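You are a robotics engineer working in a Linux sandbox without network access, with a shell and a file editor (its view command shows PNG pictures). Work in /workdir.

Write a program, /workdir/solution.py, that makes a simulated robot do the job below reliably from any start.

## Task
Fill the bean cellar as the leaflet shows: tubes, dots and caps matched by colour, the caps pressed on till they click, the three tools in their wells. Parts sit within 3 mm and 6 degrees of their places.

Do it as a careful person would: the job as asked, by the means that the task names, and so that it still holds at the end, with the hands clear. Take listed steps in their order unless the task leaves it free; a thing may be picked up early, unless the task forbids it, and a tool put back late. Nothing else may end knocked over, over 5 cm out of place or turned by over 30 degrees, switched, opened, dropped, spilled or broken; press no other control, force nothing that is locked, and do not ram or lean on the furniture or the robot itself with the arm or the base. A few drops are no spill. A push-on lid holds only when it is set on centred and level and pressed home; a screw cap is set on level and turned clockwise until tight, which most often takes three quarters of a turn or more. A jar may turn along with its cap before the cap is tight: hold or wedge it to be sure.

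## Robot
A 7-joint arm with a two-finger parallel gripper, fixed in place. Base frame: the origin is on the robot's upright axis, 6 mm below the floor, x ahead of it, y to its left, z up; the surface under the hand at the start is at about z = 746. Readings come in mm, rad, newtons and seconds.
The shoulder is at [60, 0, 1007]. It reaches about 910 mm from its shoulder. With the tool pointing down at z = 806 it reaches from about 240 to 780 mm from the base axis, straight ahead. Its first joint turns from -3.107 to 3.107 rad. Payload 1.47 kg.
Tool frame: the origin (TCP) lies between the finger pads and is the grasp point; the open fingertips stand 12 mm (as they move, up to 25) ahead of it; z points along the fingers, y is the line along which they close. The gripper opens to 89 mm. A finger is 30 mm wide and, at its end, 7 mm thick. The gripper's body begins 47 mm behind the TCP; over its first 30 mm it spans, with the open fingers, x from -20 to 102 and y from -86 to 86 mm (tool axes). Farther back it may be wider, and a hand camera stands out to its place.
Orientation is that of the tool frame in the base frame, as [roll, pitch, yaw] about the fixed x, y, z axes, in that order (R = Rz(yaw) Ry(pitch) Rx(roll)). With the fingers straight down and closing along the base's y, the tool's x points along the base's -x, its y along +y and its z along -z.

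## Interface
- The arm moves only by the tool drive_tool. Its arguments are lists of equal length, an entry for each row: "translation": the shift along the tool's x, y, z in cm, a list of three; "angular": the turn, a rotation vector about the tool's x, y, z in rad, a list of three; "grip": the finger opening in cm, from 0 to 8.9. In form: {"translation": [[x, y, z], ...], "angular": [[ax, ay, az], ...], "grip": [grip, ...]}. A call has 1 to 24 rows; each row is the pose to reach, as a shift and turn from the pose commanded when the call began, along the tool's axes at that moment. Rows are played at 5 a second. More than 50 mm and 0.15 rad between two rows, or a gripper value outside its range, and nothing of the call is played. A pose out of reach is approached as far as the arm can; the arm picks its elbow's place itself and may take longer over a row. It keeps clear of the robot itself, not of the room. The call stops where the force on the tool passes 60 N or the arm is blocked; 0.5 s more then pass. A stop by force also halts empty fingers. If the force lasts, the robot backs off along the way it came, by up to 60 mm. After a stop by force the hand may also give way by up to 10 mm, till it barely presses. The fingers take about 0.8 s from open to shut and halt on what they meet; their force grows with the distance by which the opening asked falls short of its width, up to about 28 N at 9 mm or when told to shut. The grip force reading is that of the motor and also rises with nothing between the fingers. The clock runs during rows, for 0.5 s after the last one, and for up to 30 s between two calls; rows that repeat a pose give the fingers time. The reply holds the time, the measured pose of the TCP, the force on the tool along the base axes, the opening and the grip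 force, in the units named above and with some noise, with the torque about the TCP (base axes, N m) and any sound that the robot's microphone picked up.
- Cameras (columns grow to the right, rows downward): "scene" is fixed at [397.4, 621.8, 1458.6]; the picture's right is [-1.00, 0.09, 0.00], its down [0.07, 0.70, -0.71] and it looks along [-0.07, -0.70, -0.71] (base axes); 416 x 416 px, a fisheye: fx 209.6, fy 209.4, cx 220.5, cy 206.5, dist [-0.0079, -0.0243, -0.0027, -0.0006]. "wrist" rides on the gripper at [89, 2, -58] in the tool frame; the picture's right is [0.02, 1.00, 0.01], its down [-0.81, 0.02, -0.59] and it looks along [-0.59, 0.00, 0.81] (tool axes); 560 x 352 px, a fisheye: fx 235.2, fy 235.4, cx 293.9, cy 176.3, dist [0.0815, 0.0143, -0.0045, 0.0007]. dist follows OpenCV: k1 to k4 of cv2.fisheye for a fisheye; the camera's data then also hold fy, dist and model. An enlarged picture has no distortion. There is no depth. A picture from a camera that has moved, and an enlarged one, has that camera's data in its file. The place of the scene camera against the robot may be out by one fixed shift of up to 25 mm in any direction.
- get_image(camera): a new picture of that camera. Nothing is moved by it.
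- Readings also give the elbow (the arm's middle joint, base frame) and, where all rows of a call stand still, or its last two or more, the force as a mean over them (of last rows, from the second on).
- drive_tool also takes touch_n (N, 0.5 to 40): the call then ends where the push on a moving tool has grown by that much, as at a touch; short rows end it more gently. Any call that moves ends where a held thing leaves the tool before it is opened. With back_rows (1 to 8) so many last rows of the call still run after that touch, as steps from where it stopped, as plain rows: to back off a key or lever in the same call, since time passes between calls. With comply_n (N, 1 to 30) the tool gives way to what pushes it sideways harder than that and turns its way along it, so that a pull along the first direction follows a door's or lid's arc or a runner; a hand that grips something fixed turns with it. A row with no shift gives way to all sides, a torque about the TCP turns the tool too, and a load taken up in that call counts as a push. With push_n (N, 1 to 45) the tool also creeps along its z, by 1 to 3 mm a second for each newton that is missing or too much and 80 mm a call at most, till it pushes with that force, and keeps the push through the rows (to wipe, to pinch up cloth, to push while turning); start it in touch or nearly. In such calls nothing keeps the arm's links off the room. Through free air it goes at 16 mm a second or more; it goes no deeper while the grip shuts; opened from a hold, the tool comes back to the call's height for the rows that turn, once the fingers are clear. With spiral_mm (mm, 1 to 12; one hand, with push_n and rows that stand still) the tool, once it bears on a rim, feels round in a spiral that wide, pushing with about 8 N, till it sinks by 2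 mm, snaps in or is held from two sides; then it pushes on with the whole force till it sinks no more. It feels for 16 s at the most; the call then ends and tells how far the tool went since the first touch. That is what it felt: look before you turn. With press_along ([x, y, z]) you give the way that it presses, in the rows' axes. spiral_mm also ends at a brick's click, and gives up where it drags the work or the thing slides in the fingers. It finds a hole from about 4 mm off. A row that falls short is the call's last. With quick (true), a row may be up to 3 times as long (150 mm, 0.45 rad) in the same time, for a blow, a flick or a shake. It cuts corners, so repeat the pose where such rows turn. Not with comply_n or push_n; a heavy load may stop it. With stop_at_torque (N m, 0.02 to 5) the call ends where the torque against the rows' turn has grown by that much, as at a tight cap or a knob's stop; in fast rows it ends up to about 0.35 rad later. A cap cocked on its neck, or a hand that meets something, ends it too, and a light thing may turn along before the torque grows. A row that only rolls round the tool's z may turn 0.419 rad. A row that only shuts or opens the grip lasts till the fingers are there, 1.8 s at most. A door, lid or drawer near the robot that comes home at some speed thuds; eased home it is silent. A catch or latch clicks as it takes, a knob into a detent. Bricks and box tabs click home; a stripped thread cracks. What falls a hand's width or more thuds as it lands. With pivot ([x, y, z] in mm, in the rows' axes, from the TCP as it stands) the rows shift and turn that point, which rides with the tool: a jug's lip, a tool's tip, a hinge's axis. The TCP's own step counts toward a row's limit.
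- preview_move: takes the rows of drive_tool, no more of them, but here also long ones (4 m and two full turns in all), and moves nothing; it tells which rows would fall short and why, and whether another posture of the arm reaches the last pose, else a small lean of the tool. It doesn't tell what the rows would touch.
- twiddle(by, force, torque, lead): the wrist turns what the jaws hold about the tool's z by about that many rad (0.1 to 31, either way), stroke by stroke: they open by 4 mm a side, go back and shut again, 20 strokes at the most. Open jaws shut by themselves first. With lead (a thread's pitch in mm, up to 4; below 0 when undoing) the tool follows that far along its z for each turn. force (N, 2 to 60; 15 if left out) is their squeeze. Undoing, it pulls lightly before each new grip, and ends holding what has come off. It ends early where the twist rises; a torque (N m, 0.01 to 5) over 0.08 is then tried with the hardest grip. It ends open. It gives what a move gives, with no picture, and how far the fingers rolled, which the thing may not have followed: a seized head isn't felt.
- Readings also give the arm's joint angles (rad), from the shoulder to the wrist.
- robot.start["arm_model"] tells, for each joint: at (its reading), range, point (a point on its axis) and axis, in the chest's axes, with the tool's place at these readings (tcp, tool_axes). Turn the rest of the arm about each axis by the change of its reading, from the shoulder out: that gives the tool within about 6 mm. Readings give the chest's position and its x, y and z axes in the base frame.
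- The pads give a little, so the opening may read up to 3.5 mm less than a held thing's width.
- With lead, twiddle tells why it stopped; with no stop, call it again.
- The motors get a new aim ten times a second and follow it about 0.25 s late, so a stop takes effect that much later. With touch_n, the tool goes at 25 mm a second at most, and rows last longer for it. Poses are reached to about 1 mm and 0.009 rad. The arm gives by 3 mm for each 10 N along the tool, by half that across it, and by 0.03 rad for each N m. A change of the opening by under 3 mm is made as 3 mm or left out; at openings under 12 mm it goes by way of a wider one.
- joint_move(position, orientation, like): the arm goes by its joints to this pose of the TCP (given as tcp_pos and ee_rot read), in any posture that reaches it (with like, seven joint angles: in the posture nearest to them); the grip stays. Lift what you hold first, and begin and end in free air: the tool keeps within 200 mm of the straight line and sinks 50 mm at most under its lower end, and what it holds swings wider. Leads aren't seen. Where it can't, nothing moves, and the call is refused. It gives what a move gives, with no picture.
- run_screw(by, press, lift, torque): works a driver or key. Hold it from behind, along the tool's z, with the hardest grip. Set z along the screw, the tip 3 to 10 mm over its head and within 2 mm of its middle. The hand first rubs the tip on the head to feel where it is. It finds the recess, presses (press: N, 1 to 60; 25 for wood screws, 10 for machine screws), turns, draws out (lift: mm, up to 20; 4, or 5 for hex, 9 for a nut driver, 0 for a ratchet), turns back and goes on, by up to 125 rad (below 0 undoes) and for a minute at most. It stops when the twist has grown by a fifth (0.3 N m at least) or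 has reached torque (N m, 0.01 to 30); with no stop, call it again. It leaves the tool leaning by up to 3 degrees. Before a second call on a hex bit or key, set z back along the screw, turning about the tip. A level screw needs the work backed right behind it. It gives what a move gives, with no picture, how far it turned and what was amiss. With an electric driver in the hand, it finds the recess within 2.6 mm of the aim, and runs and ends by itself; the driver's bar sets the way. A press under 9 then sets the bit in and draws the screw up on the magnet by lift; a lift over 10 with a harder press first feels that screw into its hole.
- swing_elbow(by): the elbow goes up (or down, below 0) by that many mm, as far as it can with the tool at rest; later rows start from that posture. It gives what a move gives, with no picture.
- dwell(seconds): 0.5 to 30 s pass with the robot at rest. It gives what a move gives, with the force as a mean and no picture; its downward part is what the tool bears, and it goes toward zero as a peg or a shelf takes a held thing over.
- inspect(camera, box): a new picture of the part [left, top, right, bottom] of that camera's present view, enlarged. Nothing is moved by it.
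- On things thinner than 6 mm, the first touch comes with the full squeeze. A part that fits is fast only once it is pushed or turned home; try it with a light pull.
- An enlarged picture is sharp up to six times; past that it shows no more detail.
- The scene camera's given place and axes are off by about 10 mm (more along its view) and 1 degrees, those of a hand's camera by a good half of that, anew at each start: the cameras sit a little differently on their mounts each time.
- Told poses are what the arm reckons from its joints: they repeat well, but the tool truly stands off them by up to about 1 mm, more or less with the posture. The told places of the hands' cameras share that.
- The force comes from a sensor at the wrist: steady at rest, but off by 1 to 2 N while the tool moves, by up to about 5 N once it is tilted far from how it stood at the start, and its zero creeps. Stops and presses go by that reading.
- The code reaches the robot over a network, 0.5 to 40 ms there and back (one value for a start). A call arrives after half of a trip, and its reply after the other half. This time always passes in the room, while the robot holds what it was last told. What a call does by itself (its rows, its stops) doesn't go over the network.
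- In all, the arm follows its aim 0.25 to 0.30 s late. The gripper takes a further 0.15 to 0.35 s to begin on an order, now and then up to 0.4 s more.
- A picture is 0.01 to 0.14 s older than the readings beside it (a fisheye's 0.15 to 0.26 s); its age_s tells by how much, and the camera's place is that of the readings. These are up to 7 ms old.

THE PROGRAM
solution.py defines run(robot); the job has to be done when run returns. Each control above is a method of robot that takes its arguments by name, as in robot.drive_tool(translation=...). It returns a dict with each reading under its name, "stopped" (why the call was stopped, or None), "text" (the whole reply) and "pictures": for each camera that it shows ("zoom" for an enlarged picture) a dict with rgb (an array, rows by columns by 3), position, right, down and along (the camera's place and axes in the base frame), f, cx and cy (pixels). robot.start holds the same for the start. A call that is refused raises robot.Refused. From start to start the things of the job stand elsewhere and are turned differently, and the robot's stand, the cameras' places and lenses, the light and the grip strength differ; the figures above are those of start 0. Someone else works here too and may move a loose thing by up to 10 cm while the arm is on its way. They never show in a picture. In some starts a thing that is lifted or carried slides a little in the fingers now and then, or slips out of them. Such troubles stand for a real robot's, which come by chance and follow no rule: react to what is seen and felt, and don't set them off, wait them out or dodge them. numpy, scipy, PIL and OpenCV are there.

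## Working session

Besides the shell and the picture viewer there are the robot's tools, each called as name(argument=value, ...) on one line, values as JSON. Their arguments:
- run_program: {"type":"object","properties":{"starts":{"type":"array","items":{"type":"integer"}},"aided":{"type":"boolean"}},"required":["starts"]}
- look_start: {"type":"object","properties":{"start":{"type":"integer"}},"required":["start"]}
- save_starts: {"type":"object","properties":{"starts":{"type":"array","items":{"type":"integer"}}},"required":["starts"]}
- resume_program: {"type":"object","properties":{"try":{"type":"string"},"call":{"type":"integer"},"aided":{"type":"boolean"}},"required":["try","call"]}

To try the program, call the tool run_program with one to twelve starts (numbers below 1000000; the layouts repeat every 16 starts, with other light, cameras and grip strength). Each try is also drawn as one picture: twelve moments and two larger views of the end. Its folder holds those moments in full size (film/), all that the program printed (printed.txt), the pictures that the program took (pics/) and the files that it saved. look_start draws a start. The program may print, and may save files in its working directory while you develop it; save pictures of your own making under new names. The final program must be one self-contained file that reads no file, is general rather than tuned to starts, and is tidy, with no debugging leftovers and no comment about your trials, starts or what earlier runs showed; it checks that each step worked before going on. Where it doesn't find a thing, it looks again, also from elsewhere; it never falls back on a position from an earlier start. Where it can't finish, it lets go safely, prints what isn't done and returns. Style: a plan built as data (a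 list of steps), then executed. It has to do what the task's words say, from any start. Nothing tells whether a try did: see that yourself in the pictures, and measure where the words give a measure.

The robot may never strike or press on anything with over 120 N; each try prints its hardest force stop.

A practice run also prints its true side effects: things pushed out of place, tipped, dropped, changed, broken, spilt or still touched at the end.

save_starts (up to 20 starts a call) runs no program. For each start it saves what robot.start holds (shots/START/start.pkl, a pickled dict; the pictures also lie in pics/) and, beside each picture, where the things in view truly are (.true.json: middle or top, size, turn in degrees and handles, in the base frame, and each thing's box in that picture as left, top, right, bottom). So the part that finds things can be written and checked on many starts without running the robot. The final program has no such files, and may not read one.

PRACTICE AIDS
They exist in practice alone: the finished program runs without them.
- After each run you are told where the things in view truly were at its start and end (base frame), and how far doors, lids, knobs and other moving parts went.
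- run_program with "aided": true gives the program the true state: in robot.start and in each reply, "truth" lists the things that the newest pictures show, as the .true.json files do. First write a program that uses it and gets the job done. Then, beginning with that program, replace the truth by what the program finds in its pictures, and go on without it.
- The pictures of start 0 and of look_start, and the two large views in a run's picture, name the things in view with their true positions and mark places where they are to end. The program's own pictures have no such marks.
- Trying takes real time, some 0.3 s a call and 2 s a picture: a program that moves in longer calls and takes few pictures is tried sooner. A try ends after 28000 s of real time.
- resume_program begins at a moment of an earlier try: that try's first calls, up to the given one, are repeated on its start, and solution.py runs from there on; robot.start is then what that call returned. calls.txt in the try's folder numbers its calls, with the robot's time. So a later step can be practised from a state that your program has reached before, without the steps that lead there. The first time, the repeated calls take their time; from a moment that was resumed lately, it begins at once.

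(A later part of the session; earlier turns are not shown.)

```bash
cd /workdir; cat dev/dbg.py; cat src/h_grasp.py src/d_shapes.py
```

```text
# ======== practice harness (not part of the final program)
import pickle as _pk, traceback as _tb, time as _time
_G = dict(job=None, truth={}, fits=[], scans=[], n=0, clock=0., step=None, ev=[], taps=0, stack=[], drops={}, skip=[], low={}, press=[])
_f = open('trace.txt', 'w')
np.set_printoptions(precision=1, suppress=True, linewidth=200)
def _log(*a): print('[%d %.0fs]' % (_G['n'], _G['clock']), *a, file=_f, flush=True)
def _ev(t): _G['ev'].append('%d:%s' % (_G['n'], t))
def _name(step):
    return {'tube': '%s bean tube' % step.colour, 'cap': '%s tube cap' % step.colour, 'funnel': 'bean funnel', 'mister': 'bean mister', 'brush': 'grinder brush'}[step.shape.name]
def _tr(step):
    t = _G['truth'].get(_name(step)) if step else None
    return '' if not t else 'T%s/%s' % (np.array(t['centre']).astype(int), t['tilt'])
_enc = lambda b: (b.shape.name, b.scale, b.foot, b.axis, b.hue) if isinstance(b, Body) else ('block', b.top, b.yaw, b.scale)
_pic = lambda view: {k: v for k, v in view.picture.items() if k not in ('rgb', 'covered')}
class _Spy:
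    def __init__(s, r): s.r = r; s.start = r.start; s.Refused = r.Refused; s.rng = np.random.default_rng(int(abs(sum(r.start['tcp_pos'])) * 10 + r.start['pictures']['wrist']['f'] * 100))
    def drop(s, kw):
        n = len(kw['grip']); k = int(s.rng.integers(1, n - 4)); g = kw['grip'][0]
        s.r.drive_tool(translation=kw['translation'][:k + 4], angular=kw['angular'][:k + 4], grip=[g] * k + [min(8.9, g + 2.5)] * 4); _G['n'] += 1
        _ev('DROP')
        return s.r.drive_tool(translation=[[0, 0, 0]] * 2, angular=[[0, 0, 0]] * 2, grip=[g] * 2)
    def __getattr__(s, name):
        def call(**kw):
            _G['n'] += 1
            try:
                if name == 'drive_tool' and _G['stack'][-2:] == ['hover', 'go'] and abs(kw['translation'][-1][0]) + abs(kw['translation'][-1][1]) + abs(kw['translation'][-1][2]) > 3 and len(kw['grip']) > 3 and (len(kw['grip']) > 7 or s.rng.random() < .3) and _G['drops'].get(str(_G['step']), 0) > 0:
                    _G['drops'][str(_G['step'])] -= 1; r = s.drop(kw)
                else: r = getattr(s.r, name)(**kw)
            except Exception as e: _log(name, 'REFUSED', e); _ev('REFUSED ' + name); _G['n'] -= 1; raise
            seen = {t['name']: t for t in r.get('truth') or []}
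            for k, t in seen.items():
                o = _G.setdefault('last', {}).get(k); j = _G['job']
                if o and np.linalg.norm(np.subtract(o['centre'], t['centre'])) > 4 and not (j.arm.held and k == _name(j.holding)):
                    _log('MOVED', k, o['centre'], t['centre'], t['tilt'], 'tcp was', j.arm.position)
                _G['last'][k] = t
            _G['truth'] = seen
            for p in r.get('pictures', {}).values(): p['n'] = _G['n']
            if 'tcp_pos' in r:
                _G['clock'] = r['clock']
                extra = [l[:110] for l in r['text'].split('\n') if not l.startswith(('clock', 'tcp_pos', 'ee_rot', 'contact_f', 'mean f', 'wrist_t', 'grip_w', 'finger_f', 'joint', 'elbow', 'chest', 'hardest', 'stops so'))]
                extra = [l.replace('the force on the tool changed by as much as was asked', 'TOUCH').split('; the commanded')[0] for l in extra]
                _log('  ', name[:1], len(kw.get('grip', [])), *['%s%s' % (k[0], v) for k, v in kw.items() if k.endswith(('_n', '_mm'))], np.array(r['tcp_pos']), 'F', np.array(r['contact_force']).round().astype(int), 'w', r['grip_width'], 'J', np.array(r['joint angles'])[[1, 2, 4, 5, 6]], *extra, _tr(_G['step']))
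                if name == 'joint_move': _ev('jm')
                if abs(r['joint angles'][4]) > 1.57 and r['joint angles'][5] < 0 and not _G.get('flip'): _ev('FLIP')
                _G['flip'] = abs(r['joint angles'][4]) > 1.57 and r['joint angles'][5] < 0
                for l in extra:
                    if 'TOUCH' not in l and l != 'heard: snap': _ev(l[:50])
                    if l == 'heard: snap': _G['press'].append(round(max(r['contact_force'][2], _G['job'].arm.force[2])))
            return r
        return call
def _hook(owner, name, after=None, quiet=False):
    old = globals()[name] if owner is None else getattr(owner, name, None)
    if old is None: return
    def new(*a, **k):
        if owner is Job:
            _G['job'] = a[0]
            if name == 'perform': _G['step'] = a[1]
        if after is None and not quiet: _log(name.upper(), *[x for x in a[1:] if isinstance(x, Step)])
        _G['stack'].append(name)
        try: r = old(*a, **k)
        except Trouble as e:
            if not hasattr(e, 'seen'): e.seen = 1; _log('TROUBLE', name, e)
            raise
        finally: _G['stack'].pop()
        if after: after(r, *a)
        return r
    if owner is None: globals()[name] = new
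    else: setattr(owner, name, new)
def _m(r, view, body, frame, nudges, spread, others=()):
    where = [s for s in _G['stack'] if s not in ('work', 'perform', 'take')][-1:] or ['']
    _G['fits'].append(dict(n=_G['n'], where=where[0], step=str(_G['step']), pic=_pic(view), fix=_G['job'].arm.fix, guess=_enc(body), fit=_enc(r[0]), share=r[1], others=[_enc(o) for o in others], truth=_G['truth']))
    _log('measure', where[0], body.shape.name, '%.2f' % r[1], 'd', (r[0].at(body.shape.grip_at) - body.at(body.shape.grip_at)) @ frame, 'ax', np.degrees((r[0].axis - body.axis) @ frame)[:2], 'mid', r[0].middle, '/%.0f' % np.degrees(r[0].lean), _tr(_G['step']))
_hook(None, 'measure', _m)
_hook(None, 'calibrate', lambda r, *a: _log('calibrate', len(a[0]), r[0][:3], np.degrees(r[0][3:]), r[1], r[2]))
_hook(None, 'best_distinct', lambda r, scored, count, *a: count < 10 and _log('best', [('%.2f' % s, b.middle.round().astype(int).tolist(), round(np.degrees(b.lean))) for s, b in r], 'next %.2f' % max([s for s, b in scored if all(np.linalg.norm(b.middle - o.middle) > 30 for _, o in r)] or [0])))
_hook(Scene, 'scan', lambda r, sc, *a: _G['scans'].append(dict(n=_G['n'], step=str(_G['step']), pics=[_pic(l[0]) for l in r[0].layers], fix=sc.arm.fix, block=_enc(sc.block), known=[_enc(o) for o in sc.others()], hue=dict(sc.hues), truth=dict(_G.get('last', {})))))
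for _n in ('study_block', 'survey', 'seek', 'refind_block', 'confirm'): _hook(Scene, _n)
for _n in ('go', 'verify'): _hook(Scene, _n, quiet=True)
_hook(Scene, 'viewpoints', lambda r, *a: _log('viewpoints', len(r)))
_hook(None, 'find_leaflet', lambda r, *a: (_log('leaflet', r), r or _ev('NO LEAFLET')))
for _n in ('perform', 'enter', 'press', 'set_down', 'lay_down', 'drag', 'look_over'): _hook(Job, _n)
for _n in ('work', 'take', 'reach_for', 'carry', 'hover', 'place', 'line_up'): _hook(Job, _n, quiet=True)
_rem = Job.remaining
Job.remaining = lambda j: [s for s in _rem(j) if not _G['skip'] or str(s) in _G['skip']]
def _held(r, j, *a):
    h = j.arm.held; o = _G.get('held'); _G['held'] = (j.origin, h)
    _log('held', h.foot, '%.1f' % np.degrees(upright_tilt(h)), 'mid', j.arm.in_hand().middle, _tr(_G['step']))
    g = _G['fits'][-1]['guess']; d = np.linalg.norm(g[2] - j.arm.in_hand().foot)
    if d > 2.5: _ev('slid %.0f' % d)
_hook(Job, 'gauge_held', _held)
_ver = Scene.verify
def _verify(sc, step):
    old, _G['step'] = _G['step'], step
    try: return _ver(sc, step)
    finally: _G['step'] = old
Scene.verify = _verify
_hook(Scene, 'follow_block', lambda r, sc, *a: _log('block', r, sc.block.top, '%.2f' % np.degrees(sc.block.yaw)))
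_hook(Job, 'depth', lambda r, j, s: (_G.update(taps=_G['taps'] + (r < 5.5)), _log('depth %.2f' % r, 'off', (j.arm.in_hand().foot - j.mouth(s))[:2] @ j.arm.axes[:2, :2])))
_hook(Job, 'choose_grasp', lambda r, j, s, *a: r and _log('grasp', np.degrees(Rotation.from_matrix(r.axes).as_euler('xyz')).round(), 'az %.0f' % np.degrees(azimuth(j.scene.bodies[s].foot)), 'open %.0f' % r.opening, 'room %.1f' % j.scene.surroundings(s).room(j.scene.bodies[s].foot + r.offset, r.axes, r.opening)))
_run = run
def run(robot):
    t0 = _time.time()
    try: _run(_Spy(robot))
    except Exception: _log(_tb.format_exc()); print('CRASH', _tb.format_exc()[-300:])
    _pk.dump(_G['fits'], open('fits.pkl', 'wb')); _pk.dump(_G['scans'], open('scans.pkl', 'wb'))
    print('missed taps', _G['taps'], 'snaps', _G['press'], 'real %.0f cpu %.0f' % (_time.time() - t0, _time.process_time()), ' ; '.join(_G['ev'])[:600])
# ---------------------------------------------------------------- grasps

TRAVEL_HEIGHT = 230.0   # of the TCP over the table
LEAN_LIMIT = 0.3        # a part that leans less than this stands, upright or on its head
UPRIGHT_TILTS = (0.0, 0.1, -0.15, 0.2, 0.3, 0.4, 0.5, 0.6, 0.7)
LYING_TILTS = (-0.4, -0.25, 0.0, 0.3, 0.6, 0.8, 0.95)
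INVERTED_TILTS = {0.8: 0, 0.95: 5, 0.65: 10, -0.4: 25, 0.0: 70}  # with their costs
ROLLS = np.arange(-2.4, 2.41, 0.15)


@dataclass(frozen=True, eq=False)
class Grasp:
    """How to take a part."""
    axes: np.ndarray    # of the tool
    offset: np.ndarray  # of the TCP from the part's foot
    width: float        # of the part between the pads
    opening: float      # of the fingers on their way to it
    cost: float

    def held(self, body):
        """The part in the tool's axes."""
        return replace(body, foot=-self.offset @ self.axes, axis=body.axis @ self.axes)


def upright_grasp(body, yaw, tilt):
    axes = body.frame @ tool_axes(yaw, tilt)
    width = body.scale * body.shape.width
    tips = body.scale * body.shape.grip_from
    aside = np.clip((body.scale * body.shape.grip_at - tips) * np.sin(tilt), -8, 8)
    if body.shape is CAP:
        aside = np.clip(40 * tilt, -6, 6)
    tips += (15 - abs(aside)) * abs(np.sin(tilt))
    return axes, tips * body.axis - axes @ (-aside, 0.0, fingertip_reach(width)), width


def fallen_grasp(body, height, axes):
    """The pads' lower corners go past the axis at this height, as far as the ground allows."""
    width = 2 * body.scale * body.shape.radius_at(height + np.array([-4, 0, 4])).max()
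    steep, aslant = -axes[2, 2], axes[2, 0]
    depth = min(body.at(height)[2] - body.bottom - 2.5, body.shape.height / 2)
    bite = np.clip(depth / (steep + abs(aslant)), 3, 10)
    aside = (15 - bite) * np.clip(aslant / 0.25, -1, 1)
    return axes, body.at(height) - body.foot - axes @ (-aside, 0.0, fingertip_reach(width) - bite), width


def grasps(body):
    """The ways to take a part as it stands or lies, the plainest first."""
    bearing = azimuth(body.foot)
    if body.lean < LEAN_LIMIT:
        ways = [(upright_grasp(body, bearing + roll, tilt), abs(roll) + 30 * abs(tilt))
                for roll in ROLLS for tilt in UPRIGHT_TILTS]
    elif body.lean > np.pi - LEAN_LIMIT:
        height, frame = min(14, body.shape.height / 3), swing(UP, -body.axis)
        ways = [(fallen_grasp(body, height, frame @ tool_axes(bearing + roll, tilt)), 3 * abs(roll) + cost)
                for roll in ROLLS for tilt, cost in INVERTED_TILTS.items()]
    else:
        along = np.arctan2(body.axis[1], body.axis[0])
        ways = [(fallen_grasp(body, height, tool_axes(yaw, tilt)), 10 * abs(tilt) + 4 * rank)
                for rank, height in enumerate(body.shape.grip_lying)
                for yaw in (along, along + np.pi) for tilt in LYING_TILTS]
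    return sorted((Grasp(axes, offset, width, width + 2 * gap, cost + 1.5 * (7 - gap))
                   for (axes, offset, width), cost in ways for gap in (7.0, 4.0)), key=lambda grasp: grasp.cost)


def upright_tilt(held):
    """The tool's tilt at which a held part stands upright."""
    return np.arctan2(held.axis[0], -held.axis[2])


class Surroundings:
    """What the hand has to keep clear of: the table with its boards, and points on things."""

    def __init__(self, table_z, points):
        self.table_z, self.points = table_z, points

    def room(self, position, axes, opening):
        """The least distance of hand and forearm from anything, on the straight way down to a pose."""
        boxes = hand_boxes(opening)
        corners = box_corners(boxes) @ axes.T + position
        low, high = corners.min((0, 1)) - 10, corners.max((0, 1)) + 10
        near = self.points[np.all((self.points > low) & (self.points < high), 1)]
        local = (near - position - np.array([0, 15, 30, 50])[:, None, None] * UP) @ axes
        hand_room = box_distance(local, boxes).min(initial=corners[8:, :, 2].min() - self.table_z - 5)
        bone = forearm(position, axes)
        arm_room = min(cdist(bone, self.points).min(), bone[0, 2] - self.table_z - 20) - FOREARM_RADIUS
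        return min(hand_room, arm_room)

    def cost(self, position, axes, opening):
        """How awkward a pose is; endless where it is out of reach or the hand would hit something."""
        if not all(within_reach(at_height(position, z), axes) for z in (position[2], self.table_z + TRAVEL_HEIGHT)):
            return np.inf
        room = self.room(position, axes, opening)
        return 5 * max(0, 4 - room) + max(0, 10 - room) if room > -4 else np.inf


# ---------------------------------------------------------------- the parts


@dataclass(frozen=True)
class Shape:
    """A round part at scale 1; heights count from its foot."""
    name: str
    profile: tuple      # (height, radius) from foot to top
    rings: tuple        # (height, radius) of the edges that run round it
    sides: tuple        # spans of height over which its flanks show
    paints: tuple       # (height, radius, look) of telling spots
    grip_from: float    # height that the fingertips reach down to
    grip_at: float      # height at which the pads bear
    grip_lying: tuple   # such heights for when it lies on its side, the best first
    lying_slope: float = 0.0
    max_lean: float = 2.2  # more for a part that can come to rest on its head
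    tinted: tuple = ()  # (height, radius) of spots that have the part's own colour
    shaded: tuple = ()  # heights of some light spots and, last, of a black one

    @property
    def height(self):
        return self.profile[-1][0]

    @property
    def width(self):
        return 2 * max(r for _, r in self.profile)

    def radius_at(self, height):
        return np.interp(height, *zip(*self.profile), left=-1, right=-1)


TUBE = Shape("tube", ((0, 15.0), (88, 15.0)),
             rings=((0, 14.0), (40, 15.2), (64, 15.2), (87.7, 15.0), (88.2, 13.55)), sides=((3, 86),),
             paints=((52, 15, "vivid"), (76, 0, "dark")), grip_from=54, grip_at=71,
             grip_lying=(60, 71, 82, 48, 32, 18, 6), tinted=((43, 15), (61, 15)))
CAP = Shape("cap", ((0, 17.9), (12, 17.9), (16.5, 16.25), (18, 0.1)),
            rings=((0.2, 17.9), (0, 16.2), (0.9, 15.25), (16.45, 16.22)), sides=((1, 12),),
            paints=((17, 10, "vivid"), (17, -10, "vivid")), grip_from=2.5, grip_at=8, grip_lying=(8,),
            max_lean=np.pi, tinted=((9, 8), (9, -8)))
FUNNEL = Shape("funnel", ((0, 9.5), (28, 9.5), (50, 25.0), (60, 25.0)),
               rings=((0, 9.5), (50, 25.0), (60, 25.0), (60.1, 24.2)), sides=((2, 27), (51, 59)),
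               paints=((60, 10, "grey"), (60, -14, "grey")), grip_from=36, grip_at=55, grip_lying=(55, 12),
               lying_slope=0.3, max_lean=np.pi)
MISTER = Shape("mister", ((0, 10.0), (1.5, 11.0), (50, 11.0), (52.5, 9.0), (52.6, 7.5), (64, 7.5), (64.1, 5.4),
                          (73, 5.4), (74, 4.9)),
               rings=((1.5, 11.0), (50, 11.0), (64, 7.45), (74, 4.7)), sides=((3, 48), (65, 73)),
               paints=((32, 6, "pale"), (69, 0, "dark")), grip_from=34, grip_at=42,
               grip_lying=(42, 30, 18, 6), shaded=(20, 42, 58, 69))
BRUSH = Shape("brush", ((0, 6.95), (50, 6.95), (50.1, 7.4), (62, 7.4), (62.1, 7.05), (77, 10.0), (84, 9.9)),
              rings=((0, 6.95), (50, 7.4), (62, 7.3), (84, 9.6)), sides=((2, 49), (51, 61), (64, 76), (78, 83)),
              paints=((80, 0, "dark"), (72, 3, "dark"), (45, 3, "warm")), grip_from=46, grip_at=80,
              grip_lying=(50, 80, 36, 20, 6), shaded=(20, 34, 44, 68))


@dataclass(frozen=True, eq=False)
class Body:
    """A shape at a place; foot and axis may also hold many trial places."""
    shape: Shape
    scale: float
    foot: np.ndarray
    axis: np.ndarray = field(default_factory=UP.copy)
    hue: float = None

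    def at(self, height):
        return self.foot + self.scale * height * self.axis

    @property
    def middle(self):
        return self.at(self.shape.height / 2)

    @property
    def lean(self):
        return angle_between(self.axis, UP)

    @property
    def slant(self):
        """How far it is from standing straight, on its foot or on its head."""
        return min(self.lean, np.pi - self.lean)

    @property
    def frame(self):
        return swing(UP, unit(self.axis + 1e-6))

    @property
    def bottom(self):
        return self.skin()[:, 2].min()

    @property
    def top(self):
        return self.skin()[:, 2].max()

    def straight(self):
        axis = np.sign(self.axis[2]) * UP
        return replace(self, foot=self.middle - self.scale * self.shape.height / 2 * axis, axis=axis)

    def variants(self):
        """The places that are easily taken for this one: end for end, and standing straight."""
        pivot = np.mean([height for height, _ in self.shape.tinted] or self.shape.height / 2)
        bodies = [self, replace(self, foot=self.at(2 * pivot), axis=-self.axis)]
        if self.slant > 0.02 and np.sin(self.slant) * self.shape.height < 25:
            bodies += [body.straight() for body in bodies]
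        return [body for body in bodies if body.lean <= self.shape.max_lean]

    def resting(self, ground, axis):
        """With its middle over points on the ground, and touching that ground."""
        level = np.hypot(axis[0], axis[1])
        lift = max(size * level - height * axis[2] for height, size in self.shape.profile)
        shift = self.scale * at_height(-self.shape.height / 2 * axis, lift)
        return replace(self, foot=ground + shift, axis=axis)

    def moved(self, axes, shift):
        return replace(self, foot=self.foot @ axes.T + shift, axis=self.axis @ axes.T)

    def pick(self, index):
        return replace(self, foot=self.foot[index], axis=np.broadcast_to(self.axis, self.foot.shape)[index])

    def skin(self):
        """Points all over the surface."""
        heights = np.linspace(0, self.shape.height, 2 + int(self.shape.height / 9))
        ring = heading(np.arange(16) * np.pi / 8) @ self.frame.T
        radii = np.maximum(self.shape.radius_at(heights), self.shape.radius_at(heights - 4))
        return (self.at(heights[:, None, None]) + self.scale * radii[:, None, None] * ring).reshape(-1, 3)

    def hides(self, eye, points, margin):
        """Whether the body, grown by a margin, stands between the points and the eye."""
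        local = (sight_lines(eye, points) - self.foot) / self.scale
        height = local @ self.axis
        off_axis = np.sqrt(np.maximum(np.sum(local ** 2, -1) - height ** 2, 0))
        solid = self.shape.radius_at(np.clip(height, 0, self.shape.height)) + margin
        return np.any((off_axis < solid) & (height > -margin) & (height < self.shape.height + margin), 1)

    def facing(self, eye):
        """Per place: foot, axis, the ways towards and past the eye, and the eye's distance and height."""
        foot = np.atleast_2d(self.foot)[:, None]
        axis = np.broadcast_to(self.axis, foot[:, 0].shape)[:, None]
        height = np.sum((eye - foot) * axis, -1, keepdims=True)
        across = eye - foot - height * axis
        distance = np.linalg.norm(across, axis=-1, keepdims=True) + 1e-6
        return foot, axis, across / distance, np.cross(axis, across / distance), distance, height

    def outline(self, eye, spacing):
        """Points and tangents of the edges, per place, about spacing mm apart."""
        height, size, angle, side, slope = outline_table(self.shape, spacing)
        foot, axis, towards, past, distance, eye_height = self.facing(eye)
        height, size = self.scale * height, self.scale * size
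        grazing = np.arccos(np.clip((size + slope * (eye_height - height)) / distance, -1, 1))
        angle = np.where(side == 0, angle, side * grazing)
        out = np.cos(angle) * towards + np.sin(angle) * past
        return foot + height * axis + size * out, np.where(side == 0, np.cross(axis, out), axis + slope * out)

    def shown_outline(self, eye):
        points = self.outline(eye, 6.0)[0][0]
        return points[~self.hides(eye, points, -0.3)]

    def paint_points(self, eye, height, size):
        foot, axis, towards, past, _, _ = self.facing(eye)
        angle = np.array([-0.6, 0.0, 0.6])[:, None]
        return foot + self.scale * (height * axis + size * (np.cos(angle) * towards + np.sin(angle) * past))


@functools.lru_cache(maxsize=None)
def outline_table(shape, spacing):
    """Columns of height, radius, angle, flank (-1, 1, or 0 on a ring) and slope for an outline."""
    rows = []
    for height, size in shape.rings:
        count = max(8, int(2 * np.pi * size / spacing))
        rows += [(height, size, 2 * np.pi * i / count, 0, 0) for i in range(count)]
    for low, high in shape.sides:
        slope = (shape.radius_at(high) - shape.radius_at(low)) / (high - low)
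        for height in np.linspace(low, high, max(2, int((high - low) / (1.5 * spacing)))):
            rows += [(height, shape.radius_at(height), 0, side, slope) for side in (-1, 1)]
    return np.array(rows).T[..., None]
```

```bash
cd /workdir; dev/mk.sh; cat src/e_match.py src/f_fit.py
```

```text
1914 solution.py
# ---------------------------------------------------------------- finding parts

COLOURS = ("red", "orange", "yellow", "green", "blue", "purple")
COLOUR_WHEEL = (-3, 21, 46, 122, 218, 269, 357, 381)  # their angles, and once more round to orange


def hue_and_saturation(colours):
    """Hues count from 0 to 6 here, one for each step from a colour to the next."""
    converted = cv2.cvtColor(colours.astype(np.float32), cv2.COLOR_RGB2HSV)
    return np.interp(converted[..., 0], COLOUR_WHEEL, range(8)), converted[..., 1]


def hue_gap(a, b):
    return np.abs((a - b + 3) % 6 - 3)


def hue_of(sightings):
    """The prevailing hue at points in views."""
    colours = []
    for view, points in sightings:
        pixels = view.project(points)
        colours += list(sample(view.rgb.astype(np.float32), pixels)[view.shows(pixels)])
    if not colours:
        return np.nan
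    (hue,), (saturation,) = hue_and_saturation(np.array([colours]))
    return hue[np.argmin(np.minimum(hue_gap(hue[:, None], hue), 0.8) @ saturation ** 2)]


def colour_names(hues):
    """Give each hue a different one of the colour names."""
    gaps = np.nan_to_num(hue_gap(np.array(hues)[:, None], np.arange(6)), nan=1.5)
    return [COLOURS[column] for column in linear_sum_assignment(np.minimum(gaps, 1.5) ** 2)[1]]


def edge_field(view, blur):
    """The edges' direction at each pixel, as a doubled angle whose length nears 1 on a clear edge."""
    smooth = cv2.GaussianBlur(np.sqrt(view.rgb.astype(np.float32)), (0, 0), blur)
    dx, dy = (blur * cv2.Sobel(smooth, cv2.CV_32F, *order, scale=1 / 8) for order in ((1, 0), (0, 1)))
    xx, yy, xy = (dx * dx).sum(2), (dy * dy).sum(2), (dx * dy).sum(2)
    return np.dstack([xx - yy, 2 * xy]) / (xx + yy + 0.08)[..., None]


def agreement(found, normals):
    """How well the edges found face the way of the normals: from 1, to -1 at right angles."""
    x, y = normals[..., 0], normals[..., 1]
    return found[..., 0] * (x * x - y * y) + found[..., 1] * 2 * x * y


def paint_maps(view):
    """For each look that a spot can have, how well each pixel of a wide view has it (0 to 1)."""
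    colour = cv2.GaussianBlur(view.rgb.astype(np.float32), (0, 0), 0.8) + 4
    around = cv2.medianBlur(np.ascontiguousarray(view.rgb), 71).astype(np.float32) + 4
    value = colour.max(2)
    saturation = 1 - colour.min(2) / value
    unlike = np.linalg.norm(unit(colour) - unit(around), axis=2)
    grey = ramp(saturation, 0.45, 0.25)
    return {"dark": ramp(value / around.max(2), 0.9, 0.6),
            "vivid": ramp(saturation, 0.2, 0.45) * ramp(unlike, 0.02, 0.12) * ramp(value, 25, 50),
            "grey": grey * ramp(unlike, 0.03, 0.12),
            "pale": grey * ramp(colour.min(2) / around.min(2), 0.7, 1.1),
            "warm": ramp(1 - colour[..., 2] / colour[..., 0], 0.25, 0.5)}


def novelty(view, earlier):
    """How much each pixel differs from all near it in an earlier view from the same place (0 to 1)."""
    now, then = (np.sqrt(cv2.GaussianBlur(v.rgb.astype(np.float32), (0, 0), 0.8) + 8) for v in (view, earlier))
    then *= np.median(now / then, (0, 1))
    near = np.ones((3, 3), np.uint8)
    return ramp(np.maximum(now - cv2.dilate(then, near), cv2.erode(then, near) - now).max(2), 0.3, 1.0)


def paint_score(view, maps, trials):
    """Per trial place: how well its telling spots match, and whether the view shows them."""
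    score, shown = 1.0, True
    for height, size, look in trials.shape.paints:
        pixels = view.project(trials.paint_points(view.eye, height, size))
        score = score * sample(maps[look], pixels).mean(1)
        shown = shown & view.shows(pixels).all(1)
    score = score ** (1 / len(trials.shape.paints))
    if "new" in maps:
        spine = trials.at(np.linspace(0.2, 0.8, 4)[:, None, None] * trials.shape.height)
        score = (0.4 + 0.6 * score) * sample(maps["new"], view.project(spine)).mean(0)
    return score, shown


def tint_score(view, trials):
    """Per trial place: how well the part's own colour shows where it should (0 to 1)."""
    if trials.hue is None:
        return np.ones(len(np.atleast_2d(trials.foot)))
    points = np.concatenate([trials.paint_points(view.eye, *spot) for spot in trials.shape.tinted], 1)
    pixels = view.project(points)
    hue, saturation = hue_and_saturation(sample(view.rgb, pixels))
    match, shown = ramp(hue_gap(hue, trials.hue), 0.75, 0.45) * ramp(saturation, 0.1, 0.25), view.shows(pixels)
    return ramp((np.sum(match * shown, 1) + 0.2) / (shown.sum(1) + 0.3), 0.0, 0.8)


def outline_score(view, edges, trials, spacing=6.0):
    """Per trial place: how well the picture's edges follow the outline (up to 1)."""
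    points, tangents = trials.outline(view.eye, spacing)
    *_, distance, height = trials.facing(view.eye)
    _, firsts, groups = np.unique(np.rint(np.arctan2(height, distance).ravel() / 0.1),
                                  return_index=True, return_inverse=True)
    seen = ~np.array([trials.pick(i).hides(view.eye, points[i], -0.3) for i in firsts])[groups]
    pixels = view.project(points)
    agree = -agreement(sample(edges, pixels), unit(view.project(points + 0.2 * tangents) - pixels))
    shown = seen & view.shows(pixels)
    return np.sum(agree * shown, 1) / np.maximum(shown.sum(1), 0.5 * seen.sum(1) + 1)


class Survey:
    """Wide views of the table, searched together.

    Known things are left out of them.  Given earlier views from the same places, only what has changed counts.
    """

    def __init__(self, views, known, earlier=()):
        self.layers = []
        for view, before in itertools.zip_longest(views, earlier):
            free = view.cover([body.skin() for body in known]) == 0
            maps = {**paint_maps(view), **({"new": novelty(view, before)} if before else {})}
            self.layers.append((view, {look: free * values for look, values in maps.items()}, edge_field(view, 1.2)))

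    def stirred(self, ground):
        """Those points on the ground over which more than one view shows a change."""
        votes = 0.0
        for view, maps, _ in self.layers:
            pixels = view.project(ground + np.array([12, 30, 55])[:, None, None] * UP)
            votes = votes + view.shows(pixels) * sample(maps["new"], pixels)
        return ground[votes.max(0) >= min(1.5, votes.max())]

    def score(self, trials, outlines):
        total, weight = 0.0, 0.5
        for view, maps, edges in self.layers:
            score, shown = paint_score(view, maps, trials)
            score = score * tint_score(view, trials)
            if outlines:
                score = score * outline_score(view, edges, trials)
            nearness = shown * np.minimum(1.0, (450 / np.linalg.norm(trials.foot - view.eye, axis=1)) ** 4)
            total, weight = total + score * nearness, weight + nearness
        return total / weight

    def search(self, trials, count):
        """The best-matching distinct places among the trials, as (score, body)."""
        likely = trials.pick(np.argsort(-self.score(trials, False))[:len(trials.foot) // 15 + 1])
        scores = self.score(likely, True)
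        found = []
        while len(found) < count and scores.max() > 0:
            found.append((scores.max(), likely.pick(scores.argmax())))
            scores[np.linalg.norm((likely.middle - found[-1][1].middle)[:, :2], axis=1) < 26] = 0
        return found

    def polish(self, body, free):
        """Slide the body, or move it every way if it is free, till it matches best; gives (score, body)."""
        ticks = np.array([0, -1, 1])
        nudges = lattice(ticks, ticks, *((ticks, 3 * ticks, 3 * ticks) if free else ([0], [0], [0])))
        for size in (3, 3, 3, 1.5, 1.5, 0.8):
            trials = nudged(body, body.frame, size * nudges)
            scores = self.score(trials, True)
            body = trials.pick(scores.argmax())
        return scores.max(), body

    def hue(self, body):
        height, size, _ = body.shape.paints[0]
        return hue_of([(view, body.paint_points(view.eye, height, size)[0]) for view, _, _ in self.layers])


def best_distinct(scored, count, apart):
    """The best of (score, body) pairs, leaving out those with both ends near a better one's."""
    kept = []
    for score, body in sorted(scored, key=lambda entry: -entry[0]):
        ends = np.array([[0], [body.shape.height]])
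        if all(np.linalg.norm(body.at(ends) - other.at(ends), axis=1).max() > apart for _, other in kept):
            kept.append((score, body))
    return kept[:count]


# ---------------------------------------------------------------- measuring parts

FAIR_MATCH = 0.42  # of an outline; chance edges stay under it


def nudged(body, frame, by):
    """The body shifted by[:3] along the frame's axes and leant by[3:] (degrees) about its x and y."""
    by = np.asarray(by, float)
    axis = Rotation.from_rotvec(np.radians(by[..., 3:]) @ frame[:, :2].T).apply(body.axis)
    pivot = body.at(body.shape.grip_at) + by[..., :3] @ frame.T
    return replace(body, foot=pivot - body.scale * body.shape.grip_at * axis, axis=axis)


def body_edges(view, body, others, span):
    """Edges near the body's outline; also which of the outline's points should show."""
    points, tangents = (part[0] for part in body.outline(view.eye, 1.2))
    outward = unit(np.cross(tangents, view.eye - points))
    pixels, step, offsets, colours = edge_profiles(view, points, outward, span)
    slope = ndimage.gaussian_filter1d(np.sqrt(colours), 4.5 / span, axis=1, order=1) * 30 / span
    offset, height = crest(np.linalg.norm(slope, axis=2) * np.exp(-(offsets / span) ** 2), offsets)
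    seen = np.all((pixels > 3) & (pixels < view.size - 4), 1)
    seen &= ~body.hides(view.eye, points, -0.25) & ~fingers_hide(view, points)
    for other in others:
        seen &= ~other.hides(view.eye, points, 1.0)
    along = unit(view.project(points + 0.1 * tangents) - pixels)
    return Edges(pixels + step * offset[:, None], along[:, ::-1] * (1, -1), seen & (height > 0.7)), seen


def shade_score(view, trials):
    """Per trial place: how much darker the black spot is than the lightest (0 to 1; 1 if seen end on)."""
    values = []
    for height in trials.shape.shaded:
        pixels = view.project(trials.paint_points(view.eye, height, trials.shape.radius_at(height)))
        values.append(sample(view.rgb, pixels).max(2).mean(1) + 3)
    side_on = np.linalg.norm(np.cross(trials.axis, unit(view.eye - trials.middle)), axis=-1)
    return np.maximum(ramp(np.max(values, 0) / values[-1], 1.2, 2.0), ramp(side_on, 0.45, 0.35))


def colour_weight(view, trials):
    return 0.4 + 0.6 * (shade_score if trials.shape.shaded else tint_score)(view, trials)


def extent(normals):
    """The number of edge points, counted less the more they all run the same way."""
    return 2 * np.sqrt(max(np.linalg.det(normals.T @ normals), 0))


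def refine(view, body, frame, spread, start, others=()):
    """Fit a nudge of the body to the edges, each number kept near 0 within its spread.

    Returns the fitted body and its match: the share of its outline that lies on an edge.
    """
    by = np.asarray(start, float)
    pixels_per_mm = view.focal[0] / np.linalg.norm(body.middle - view.eye)
    for span in (2.0, 1.2, 0.7):
        edges, seen = body_edges(view, nudged(body, frame, by), others, span)
        if edges.good.sum() < 20:
            return nudged(body, frame, by), 0.0

        def misfit(x):
            return edges.misfit(view, nudged(body, frame, x).outline(view.eye, 1.2)[0][0]) / pixels_per_mm

        def cost(x):
            error = misfit(x) / (0.2 * span)
            return np.concatenate([0.35 * np.sign(error) * np.sqrt(np.log1p(error ** 2)), x / spread])

        by = least_squares(cost, by, method="lm", diff_step=1e-4, max_nfev=90).x
    fitted = nudged(body, frame, by)
    found = unit(sample(edge_field(view, 0.35 * pixels_per_mm), edges.pixels))
    on_edge = (np.abs(misfit(by)) < 0.3) & (agreement(found, edges.normals)[edges.good] > 0.75)
    share = extent(edges.normals[edges.good][on_edge]) / max(extent(edges.normals[seen]), 55)
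    return fitted, share * colour_weight(view, fitted)[0]


def measure(view, body, frame, nudges, spread, others=()):
    """Try the nudges on the body, refine the best few and return the best fit with its share."""
    pixels_per_mm = view.focal[0] / np.linalg.norm(body.middle - view.eye)
    outline = body.shown_outline(view.eye)
    view = view.without([other.skin() for other in others
                         if isinstance(other, Body) and other.hides(view.eye, outline, 0.0).any()])
    trials = nudged(body, frame, nudges)
    scores = outline_score(view, edge_field(view, 0.6 * pixels_per_mm), trials, 3.5) * colour_weight(view, trials)
    fits = []
    for _ in range(4):
        start = nudges[scores.argmax()]
        scores[np.abs(nudges - start).max(1) < 2.5] = -1
        fits.append(refine(view, body, frame, spread, start + 1e-2, others))
    return max(fits, key=lambda fit: fit[1])


def locate(view, guess, others):
    """Measure a part that is within a few mm of the guess, and stands straight if the guess does."""
    if guess.slant < 0.02:
        ticks = np.arange(-6, 6.1, 1.5)
        nudges, lean = lattice(ticks, ticks, (-4, 0, 4), [0], [0]), 0.3
    else:
        ticks = np.arange(-4.5, 4.6, 1.5)
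        nudges, lean = lattice(ticks, ticks, ticks, (-5, 0, 5), (-5, 0, 5)), 10
    return measure(view, guess, guess.frame, nudges, np.array([10, 10, 10, lean, lean]), others)


def weigh(views, guess, others):
    """How much the views speak for a part near the guess, and the best (match, view, body) among them."""
    evidence, best = 0.0, (FAIR_MATCH, None, guess)
    for view in views:
        body, match = locate(view, best[2], others)
        evidence += max(match - FAIR_MATCH, -0.15) * len(body.shown_outline(view.eye))
        best = max(best, (match, view, body), key=lambda fit: fit[0])
    return evidence, best


def settle(view, body, level, others):
    """Measure the body again, given that it rests at this height."""
    body = body.straight() if body.slant < 0.07 else body
    sight = body.middle - view.eye
    guess = replace(body, foot=body.foot + sight * (level - body.bottom) / min(sight[2], -50))
    return refine(view, guess, np.eye(3), np.array([10, 10, 0.05, 0.1, 0.1]), np.full(5, 0.01), others)
```

run_program(starts=[112,113,114,115,116,127], aided=true)

```text
start 112: the program ran to its end; ended at 845 s after 518 calls; force stops 0; side effects: none; picture: runs/023_start112/film.png
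truly, at the start (base frame, mm): bean cellar block middle [515.0, 309.0, 767.0], turned -31.0 degrees; red bean tube middle [603.0, 14.0, 796.0], turned 86.0 degrees; orange bean tube middle [170.0, 546.0, 791.0], turned -89.0 degrees; yellow bean tube middle [647.0, -34.0, 796.0], turned 27.0 degrees; green bean tube middle [612.0, 111.0, 796.0], turned 158.0 degrees; blue bean tube middle [559.0, 63.0, 796.0], turned 28.0 degrees; purple bean tube middle [656.0, 62.0, 796.0], turned 142.0 degrees; bean funnel middle [243.0, 399.0, 782.0], turned -109.0 degrees; bean mister middle [761.0, 89.0, 789.0], turned 71.0 degrees; grinder brush middle [693.0, 164.0, 794.0], turned -163.0 degrees; red tube cap middle [356.0, 528.0, 772.0], turned -49.0 degrees; orange tube cap middle [249.0, 501.0, 772.0], turned 112.0 degrees; yellow tube cap middle [299.0, 583.0, 772.0], turned -157.0 degrees; green tube cap middle [369.0, 441.0, 772.0], turned 124.0 degrees; blue tube cap middle [401.0, 500.0, 772.0], turned -26.0 degrees; purple tube cap middle [325.0, 484.0, 772.0], turned 91.0 degrees
truly, at the end (base frame, mm): bean cellar block middle [515.0, 309.0, 767.0], turned -31.0 degrees; red bean tube middle [432.0, 392.0, 803.0], turned 129.0 degrees; orange bean tube middle [471.0, 369.0, 803.0], turned 177.0 degrees; yellow bean tube middle [510.0, 345.0, 803.0], turned 14.0 degrees; green bean tube middle [549.0, 322.0, 803.0], turned 139.0 degrees; blue bean tube middle [588.0, 298.0, 803.0], turned 4.0 degrees; purple bean tube middle [627.0, 275.0, 803.0], turned 120.0 degrees; bean funnel middle [425.0, 326.0, 789.0], turned -100.0 degrees; bean mister middle [500.0, 283.0, 796.0], turned 122.0 degrees; grinder brush middle [573.0, 238.0, 801.0], turned -114.0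 degrees; red tube cap middle [432.0, 392.0, 844.0], turned 61.0 degrees; orange tube cap middle [471.0, 369.0, 844.0], turned 42.0 degrees; yellow tube cap middle [510.0, 345.0, 844.0], turned 134.0 degrees; green tube cap middle [549.0, 322.0, 844.0], turned 36.0 degrees; blue tube cap middle [588.0, 298.0, 844.0], turned -127.0 degrees; purple tube cap middle [627.0, 275.0, 844.0], turned 13.0 degrees
The bean cellar is filled.
missed taps 4 snaps [26, 32, 39, 31, 30, 35] real 1628 cpu 94 1:jm ; 34:jm ; 276:slid 3

start 113: the program ran to its end; ended at 780 s after 474 calls; force stops 0; side effects: none; picture: runs/023_start113/film.png
truly, at the start (base frame, mm): bean cellar block middle [482.0, 363.0, 761.0], turned 48.0 degrees; red bean tube middle [662.0, 164.0, 790.0], turned -11.0 degrees; orange bean tube middle [216.0, 691.0, 785.0], turned 48.0 degrees; yellow bean tube middle [612.0, 205.0, 790.0], turned -35.0 degrees; green bean tube middle [617.0, 110.0, 790.0], turned -131.0 degrees; blue bean tube middle [567.0, 152.0, 790.0], turned 113.0 degrees; purple bean tube middle [667.0, 68.0, 790.0], turned 166.0 degrees; bean funnel middle [221.0, 497.0, 776.0], turned 140.0 degrees; bean mister middle [761.0, 204.0, 783.0], turned 9.0 degrees; grinder brush middle [685.0, 269.0, 788.0], turned 90.0 degrees; red tube cap middle [308.0, 561.0, 766.0], turned -7.0 degrees; orange tube cap middle [295.0, 640.0, 766.0], turned 6.0 degrees; yellow tube cap middle [251.0, 591.0, 766.0], turned 77.0 degrees; green tube cap middle [325.0, 511.0, 766.0], turned 142.0 degrees; blue tube cap middle [373.0, 540.0, 766.0], turned 84.0 degrees; purple tube cap middle [347.0, 611.0, 766.0], turned -147.0 degrees
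truly, at the end (base frame, mm): bean cellar block middle [482.0, 363.0, 761.0], turned 48.0 degrees; red bean tube middle [386.0, 297.0, 797.0], turned 31.0 degrees; orange bean tube middle [416.0, 331.0, 797.0], turned 18.0 degrees; yellow bean tube middle [446.0, 365.0, 797.0], turned -6.0 degrees; green bean tube middle [476.0, 399.0, 797.0], turned -98.0 degrees; blue bean tube middle [506.0, 432.0, 797.0], turned 145.0 degrees; purple bean tube middle [536.0, 466.0, 797.0], turned -152.0 degrees; bean funnel middle [448.0, 280.0, 783.0], turned 28.0 degrees; bean mister middle [505.0, 344.0, 790.0], turned 131.0 degrees; grinder brush middle [560.0, 407.0, 795.0], turned 26.0 degrees; red tube cap middle [386.0, 297.0, 837.0], turned -86.0 degrees; orange tube cap middle [416.0, 331.0, 837.0], turned -36.0 degrees; yellow tube cap middle [446.0, 365.0, 837.0], turned 69.0 degrees; green tube cap middle [476.0, 399.0, 837.0], turned 142.0 degrees; blue tube cap middle [506.0, 432.0, 837.0], turned 77.0 degrees; purple tube cap middle [536.0, 466.0, 837.0], turned -163.0 degrees
The bean cellar is filled.
missed taps 4 snaps [1, 1, 1, 1, 13, 11] real 1466 cpu 93 2:jm ; 126:slid 21 ; 207:slid 3

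start 114: the program ran to its end; ended at 918 s after 558 calls; force stops 0; side effects: none; picture: runs/023_start114/film.png
truly, at the start (base frame, mm): bean cellar block middle [396.0, 279.0, 753.0], turned 55.0 degrees; red bean tube middle [344.0, 499.0, 781.0], turned -87.0 degrees; orange bean tube middle [205.0, 532.0, 781.0], turned -157.0 degrees; yellow bean tube middle [252.0, 490.0, 781.0], turned -28.0 degrees; green bean tube middle [297.0, 541.0, 781.0], turned -177.0 degrees; blue bean tube middle [299.0, 449.0, 781.0], turned -133.0 degrees; purple bean tube middle [250.0, 583.0, 781.0], turned -40.0 degrees; bean funnel middle [720.0, 125.0, 767.0], turned 74.0 degrees; bean mister middle [161.0, 581.0, 769.0], turned -146.0 degrees; grinder brush middle [227.0, 390.0, 779.0], turned 43.0 degrees; red tube cap middle [613.0, -14.0, 757.0], turned 77.0 degrees; orange tube cap middle [650.0, 51.0, 757.0], turned -61.0 degrees; yellow tube cap middle [623.0, 91.0, 757.0], turned -24.0 degrees; green tube cap middle [652.0, -42.0, 757.0], turned 80.0 degrees; blue tube cap middle [585.0, 40.0, 757.0], turned -24.0 degrees; purple tube cap middle [690.0, 14.0, 757.0], turned 32.0 degrees
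truly, at the end (base frame, mm): bean cellar block middle [396.0, 279.0, 753.0], turned 55.0 degrees; red bean tube middle [312.0, 205.0, 787.0], turned -99.0 degrees; orange bean tube middle [336.0, 241.0, 787.0], turned 160.0 degrees; yellow bean tube middle [361.0, 276.0, 787.0], turned -43.0 degrees; green bean tube middle [386.0, 312.0, 787.0], turned 165.0 degrees; blue bean tube middle [411.0, 348.0, 787.0], turned -154.0 degrees; purple bean tube middle [435.0, 383.0, 787.0], turned -71.0 degrees; bean funnel middle [373.0, 195.0, 774.0], turned 29.0 degrees; bean mister middle [419.0, 262.0, 781.0], turned 114.0 degrees; grinder brush middle [467.0, 330.0, 785.0], turned -59.0 degrees; red tube cap middle [312.0, 205.0, 827.0], turned -179.0 degrees; orange tube cap middle [336.0, 241.0, 827.0], turned 17.0 degrees; yellow tube cap middle [361.0, 276.0, 827.0], turned 7.0 degrees; green tube cap middle [386.0, 312.0, 827.0], turned 116.0 degrees; blue tube cap middle [411.0, 348.0, 827.0], turned 11.0 degrees; purple tube cap middle [435.0, 383.0, 827.0], turned 71.0 degrees
green cap: it is no longer where it was
The bean cellar is filled.
missed taps 9 snaps [28, 25, 23, 24, 36, 33] real 1734 cpu 115 1:jm ; 34:jm

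start 115: the program ran to its end; ended at 846 s after 519 calls; force stops 0; side effects: none; picture: runs/023_start115/film.png
truly, at the start (base frame, mm): bean cellar block middle [473.0, -124.0, 765.0], turned -15.0 degrees; red bean tube middle [554.0, 202.0, 796.0], turned -70.0 degrees; orange bean tube middle [458.0, 285.0, 790.0], turned -145.0 degrees; yellow bean tube middle [474.0, 141.0, 796.0], turned 42.0 degrees; green bean tube middle [616.0, 92.0, 790.0], turned -39.0 degrees; blue bean tube middle [547.0, 134.0, 796.0], turned 19.0 degrees; purple bean tube middle [467.0, 72.0, 796.0], turned 0.0 degrees; bean funnel middle [577.0, -424.0, 781.0], turned -107.0 degrees; bean mister middle [530.0, 286.0, 783.0], turned -85.0 degrees; grinder brush middle [369.0, 97.0, 793.0], turned -128.0 degrees; red tube cap middle [488.0, -326.0, 770.0], turned 167.0 degrees; orange tube cap middle [448.0, -467.0, 770.0], turned 22.0 degrees; yellow tube cap middle [371.0, -488.0, 770.0], turned -41.0 degrees; green tube cap middle [380.0, -418.0, 770.0], turned 67.0 degrees; blue tube cap middle [423.0, -321.0, 770.0], turned -71.0 degrees; purple tube cap middle [477.0, -403.0, 770.0], turned 74.0 degrees
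truly, at the end (base frame, mm): bean cellar block middle [473.0, -124.0, 765.0], turned -15.0 degrees; red bean tube middle [366.0, -65.0, 803.0], turned -118.0 degrees; orange bean tube middle [412.0, -77.0, 803.0], turned 159.0 degrees; yellow bean tube middle [458.0, -89.0, 803.0], turned -7.0 degrees; green bean tube middle [504.0, -102.0, 803.0], turned -106.0 degrees; blue bean tube middle [550.0, -114.0, 803.0], turned -10.0 degrees; purple bean tube middle [596.0, -127.0, 803.0], turned -24.0 degrees; bean funnel middle [377.0, -132.0, 788.0], turned -173.0 degrees; bean mister middle [465.0, -154.0, 796.0], turned 154.0 degrees; grinder brush middle [552.0, -178.0, 801.0], turned 125.0 degrees; red tube cap middle [366.0, -65.0, 846.0], turned -144.0 degrees; orange tube cap middle [412.0, -77.0, 846.0], turned 87.0 degrees; yellow tube cap middle [458.0, -89.0, 846.0], turned -29.0 degrees; green tube cap middle [504.0, -102.0, 846.0], turned 75.0 degrees; blue tube cap middle [550.0, -114.0, 846.0], turned -15.0 degrees; purple tube cap middle [596.0, -127.0, 846.0], turned 103.0 degrees
The bean cellar is filled.
missed taps 4 snaps [35, 36, 41, 31, 37, 39] real 1622 cpu 96 2:jm

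start 116: the program ran to its end; ended at 823 s after 490 calls; force stops 0; side effects: none; picture: runs/023_start116/film.png
truly, at the start (base frame, mm): bean cellar block middle [540.0, 379.0, 765.0], turned 9.0 degrees; red bean tube middle [323.0, 667.0, 792.0], turned 145.0 degrees; orange bean tube middle [234.0, 659.0, 787.0], turned -50.0 degrees; yellow bean tube middle [390.0, 546.0, 792.0], turned -138.0 degrees; green bean tube middle [497.0, 636.0, 787.0], turned 52.0 degrees; blue bean tube middle [374.0, 634.0, 792.0], turned -162.0 degrees; purple bean tube middle [339.0, 579.0, 792.0], turned 107.0 degrees; bean funnel middle [751.0, 239.0, 779.0], turned 147.0 degrees; bean mister middle [172.0, 582.0, 780.0], turned 159.0 degrees; grinder brush middle [330.0, 480.0, 790.0], turned -41.0 degrees; red tube cap middle [692.0, 148.0, 769.0], turned -112.0 degrees; orange tube cap middle [598.0, 149.0, 769.0], turned 122.0 degrees; yellow tube cap middle [628.0, 111.0, 769.0], turned 13.0 degrees; green tube cap middle [748.0, 139.0, 769.0], turned 117.0 degrees; blue tube cap middle [630.0, 202.0, 769.0], turned -160.0 degrees; purple tube cap middle [712.0, 85.0, 769.0], turned -10.0 degrees
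truly, at the end (base frame, mm): bean cellar block middle [540.0, 379.0, 765.0], turned 9.0 degrees; red bean tube middle [433.0, 390.0, 798.0], turned 129.0 degrees; orange bean tube middle [474.0, 396.0, 798.0], turned -117.0 degrees; yellow bean tube middle [516.0, 402.0, 798.0], turned -172.0 degrees; green bean tube middle [557.0, 409.0, 798.0], turned 6.0 degrees; blue bean tube middle [598.0, 414.0, 798.0], turned 143.0 degrees; purple bean tube middle [640.0, 421.0, 798.0], turned 52.0 degrees; bean funnel middle [466.0, 340.0, 785.0], turned -134.0 degrees; bean mister middle [544.0, 352.0, 792.0], turned 178.0 degrees; grinder brush middle [622.0, 364.0, 796.0], turned -3.0 degrees; red tube cap middle [433.0, 390.0, 836.0], turned 50.0 degrees; orange tube cap middle [474.0, 396.0, 836.0], turned 158.0 degrees; yellow tube cap middle [516.0, 402.0, 836.0], turned 25.0 degrees; green tube cap middle [557.0, 409.0, 836.0], turned 99.0 degrees; blue tube cap middle [598.0, 414.0, 836.0], turned -156.0 degrees; purple tube cap middle [640.0, 421.0, 836.0], turned 7.0 degrees
The bean cellar is filled.
missed taps 2 snaps [15, 14, 19, 17, 0, 19] real 1561 cpu 96 2:jm ; 19:jm ; 456:slid 3

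start 127: the program ran to its end; ended at 831 s after 507 calls; force stops 0; side effects: none; picture: runs/023_start127/film.png
truly, at the start (base frame, mm): bean cellar block middle [494.0, 203.0, 758.0], turned -53.0 degrees; red bean tube middle [278.0, 487.0, 788.0], turned 25.0 degrees; orange bean tube middle [328.0, 339.0, 788.0], turned -84.0 degrees; yellow bean tube middle [227.0, 433.0, 788.0], turned 59.0 degrees; green bean tube middle [485.0, 373.0, 783.0], turned -102.0 degrees; blue bean tube middle [278.0, 386.0, 788.0], turned -56.0 degrees; purple bean tube middle [328.0, 440.0, 788.0], turned 6.0 degrees; bean funnel middle [762.0, 57.0, 773.0], turned 141.0 degrees; bean mister middle [182.0, 466.0, 776.0], turned -26.0 degrees; grinder brush middle [248.0, 276.0, 786.0], turned 61.0 degrees; red tube cap middle [652.0, -15.0, 763.0], turned -107.0 degrees; orange tube cap middle [614.0, -50.0, 763.0], turned 29.0 degrees; yellow tube cap middle [578.0, 14.0, 763.0], turned 18.0 degrees; green tube cap middle [740.0, -45.0, 763.0], turned 175.0 degrees; blue tube cap middle [666.0, -132.0, 763.0], turned 43.0 degrees; purple tube cap middle [648.0, 38.0, 763.0], turned 60.0 degrees
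truly, at the end (base frame, mm): bean cellar block middle [494.0, 203.0, 758.0], turned -53.0 degrees; red bean tube middle [446.0, 316.0, 796.0], turned -30.0 degrees; orange bean tube middle [475.0, 278.0, 796.0], turned 154.0 degrees; yellow bean tube middle [503.0, 240.0, 796.0], turned -66.0 degrees; green bean tube middle [531.0, 202.0, 796.0], turned 178.0 degrees; blue bean tube middle [560.0, 163.0, 796.0], turned -176.0 degrees; purple bean tube middle [588.0, 125.0, 796.0], turned -91.0 degrees; bean funnel middle [415.0, 256.0, 781.0], turned 172.0 degrees; bean mister middle [468.0, 184.0, 788.0], turned -66.0 degrees; grinder brush middle [521.0, 112.0, 794.0], turned 41.0 degrees; red tube cap middle [446.0, 316.0, 839.0], turned -78.0 degrees; orange tube cap middle [475.0, 278.0, 839.0], turned 11.0 degrees; yellow tube cap middle [503.0, 240.0, 839.0], turned -8.0 degrees; green tube cap middle [531.0, 202.0, 839.0], turned 140.0 degrees; blue tube cap middle [560.0, 163.0, 839.0], turned 31.0 degrees; purple tube cap middle [588.0, 125.0, 839.0], turned 17.0 degrees
The bean cellar is filled.
missed taps 3 snaps [28, 23, 30, 23, 30, 23] real 1578 cpu 93 2:jm ; 29:jm ; 144:slid 38
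```

```bash
cd /workdir; for r in runs/023_*; do echo $r $(grep -c REFIND $r/trace.txt) $(grep -c viewpoints $r/trace.txt) $(grep -c "block False" $r/trace.txt) $(grep -c TROUBLE $r/trace.txt); done; for w in sight shows_seated verify gauge_held reach_for line_up carry; do echo $w; cat runs/023_*/trace.txt | grep "measure $w" | awk '{print $5,$6}' | python3 -c "
import sys,collections,numpy as np
d=collections.defaultdict(list)
for l in sys.stdin:
    a,b=l.split(); d[a].append(float(b))
for k,v in d.items(): print('  ',k,len(v),np.round(np.percentile(v,[0,5,25,50]),2))
"; done
```

```text
runs/023_start112 2 0 4 0
runs/023_start113 1 4 2 0
runs/023_start114 2 3 1 1
runs/023_start115 2 2 2 0
runs/023_start116 1 1 3 0
runs/023_start127 1 0 3 0
sight
shows_seated
verify
   tube 108 [0.8  0.81 0.85 0.88]
   cap 77 [0.   0.81 0.91 0.94]
   funnel 13 [0.   0.43 0.84 0.88]
   mister 12 [0.79 0.8  0.82 0.83]
   brush 15 [0.   0.32 0.49 0.5 ]
gauge_held
   tube 72 [0.49 0.64 0.7  0.73]
   cap 72 [0.63 0.76 0.8  0.82]
   funnel 12 [0.66 0.67 0.72 0.74]
   mister 13 [0.62 0.66 0.7  0.73]
   brush 13 [0.55 0.56 0.57 0.6 ]
reach_for
   tube 72 [0.57 0.75 0.8  0.83]
   cap 110 [0.07 0.9  0.93 0.95]
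   funnel 18 [0.66 0.68 0.75 0.79]
   mister 16 [0.6  0.7  0.79 0.84]
   brush 12 [0.48 0.49 0.5  0.51]
line_up
   tube 36 [0.65 0.81 0.86 0.88]
carry
```

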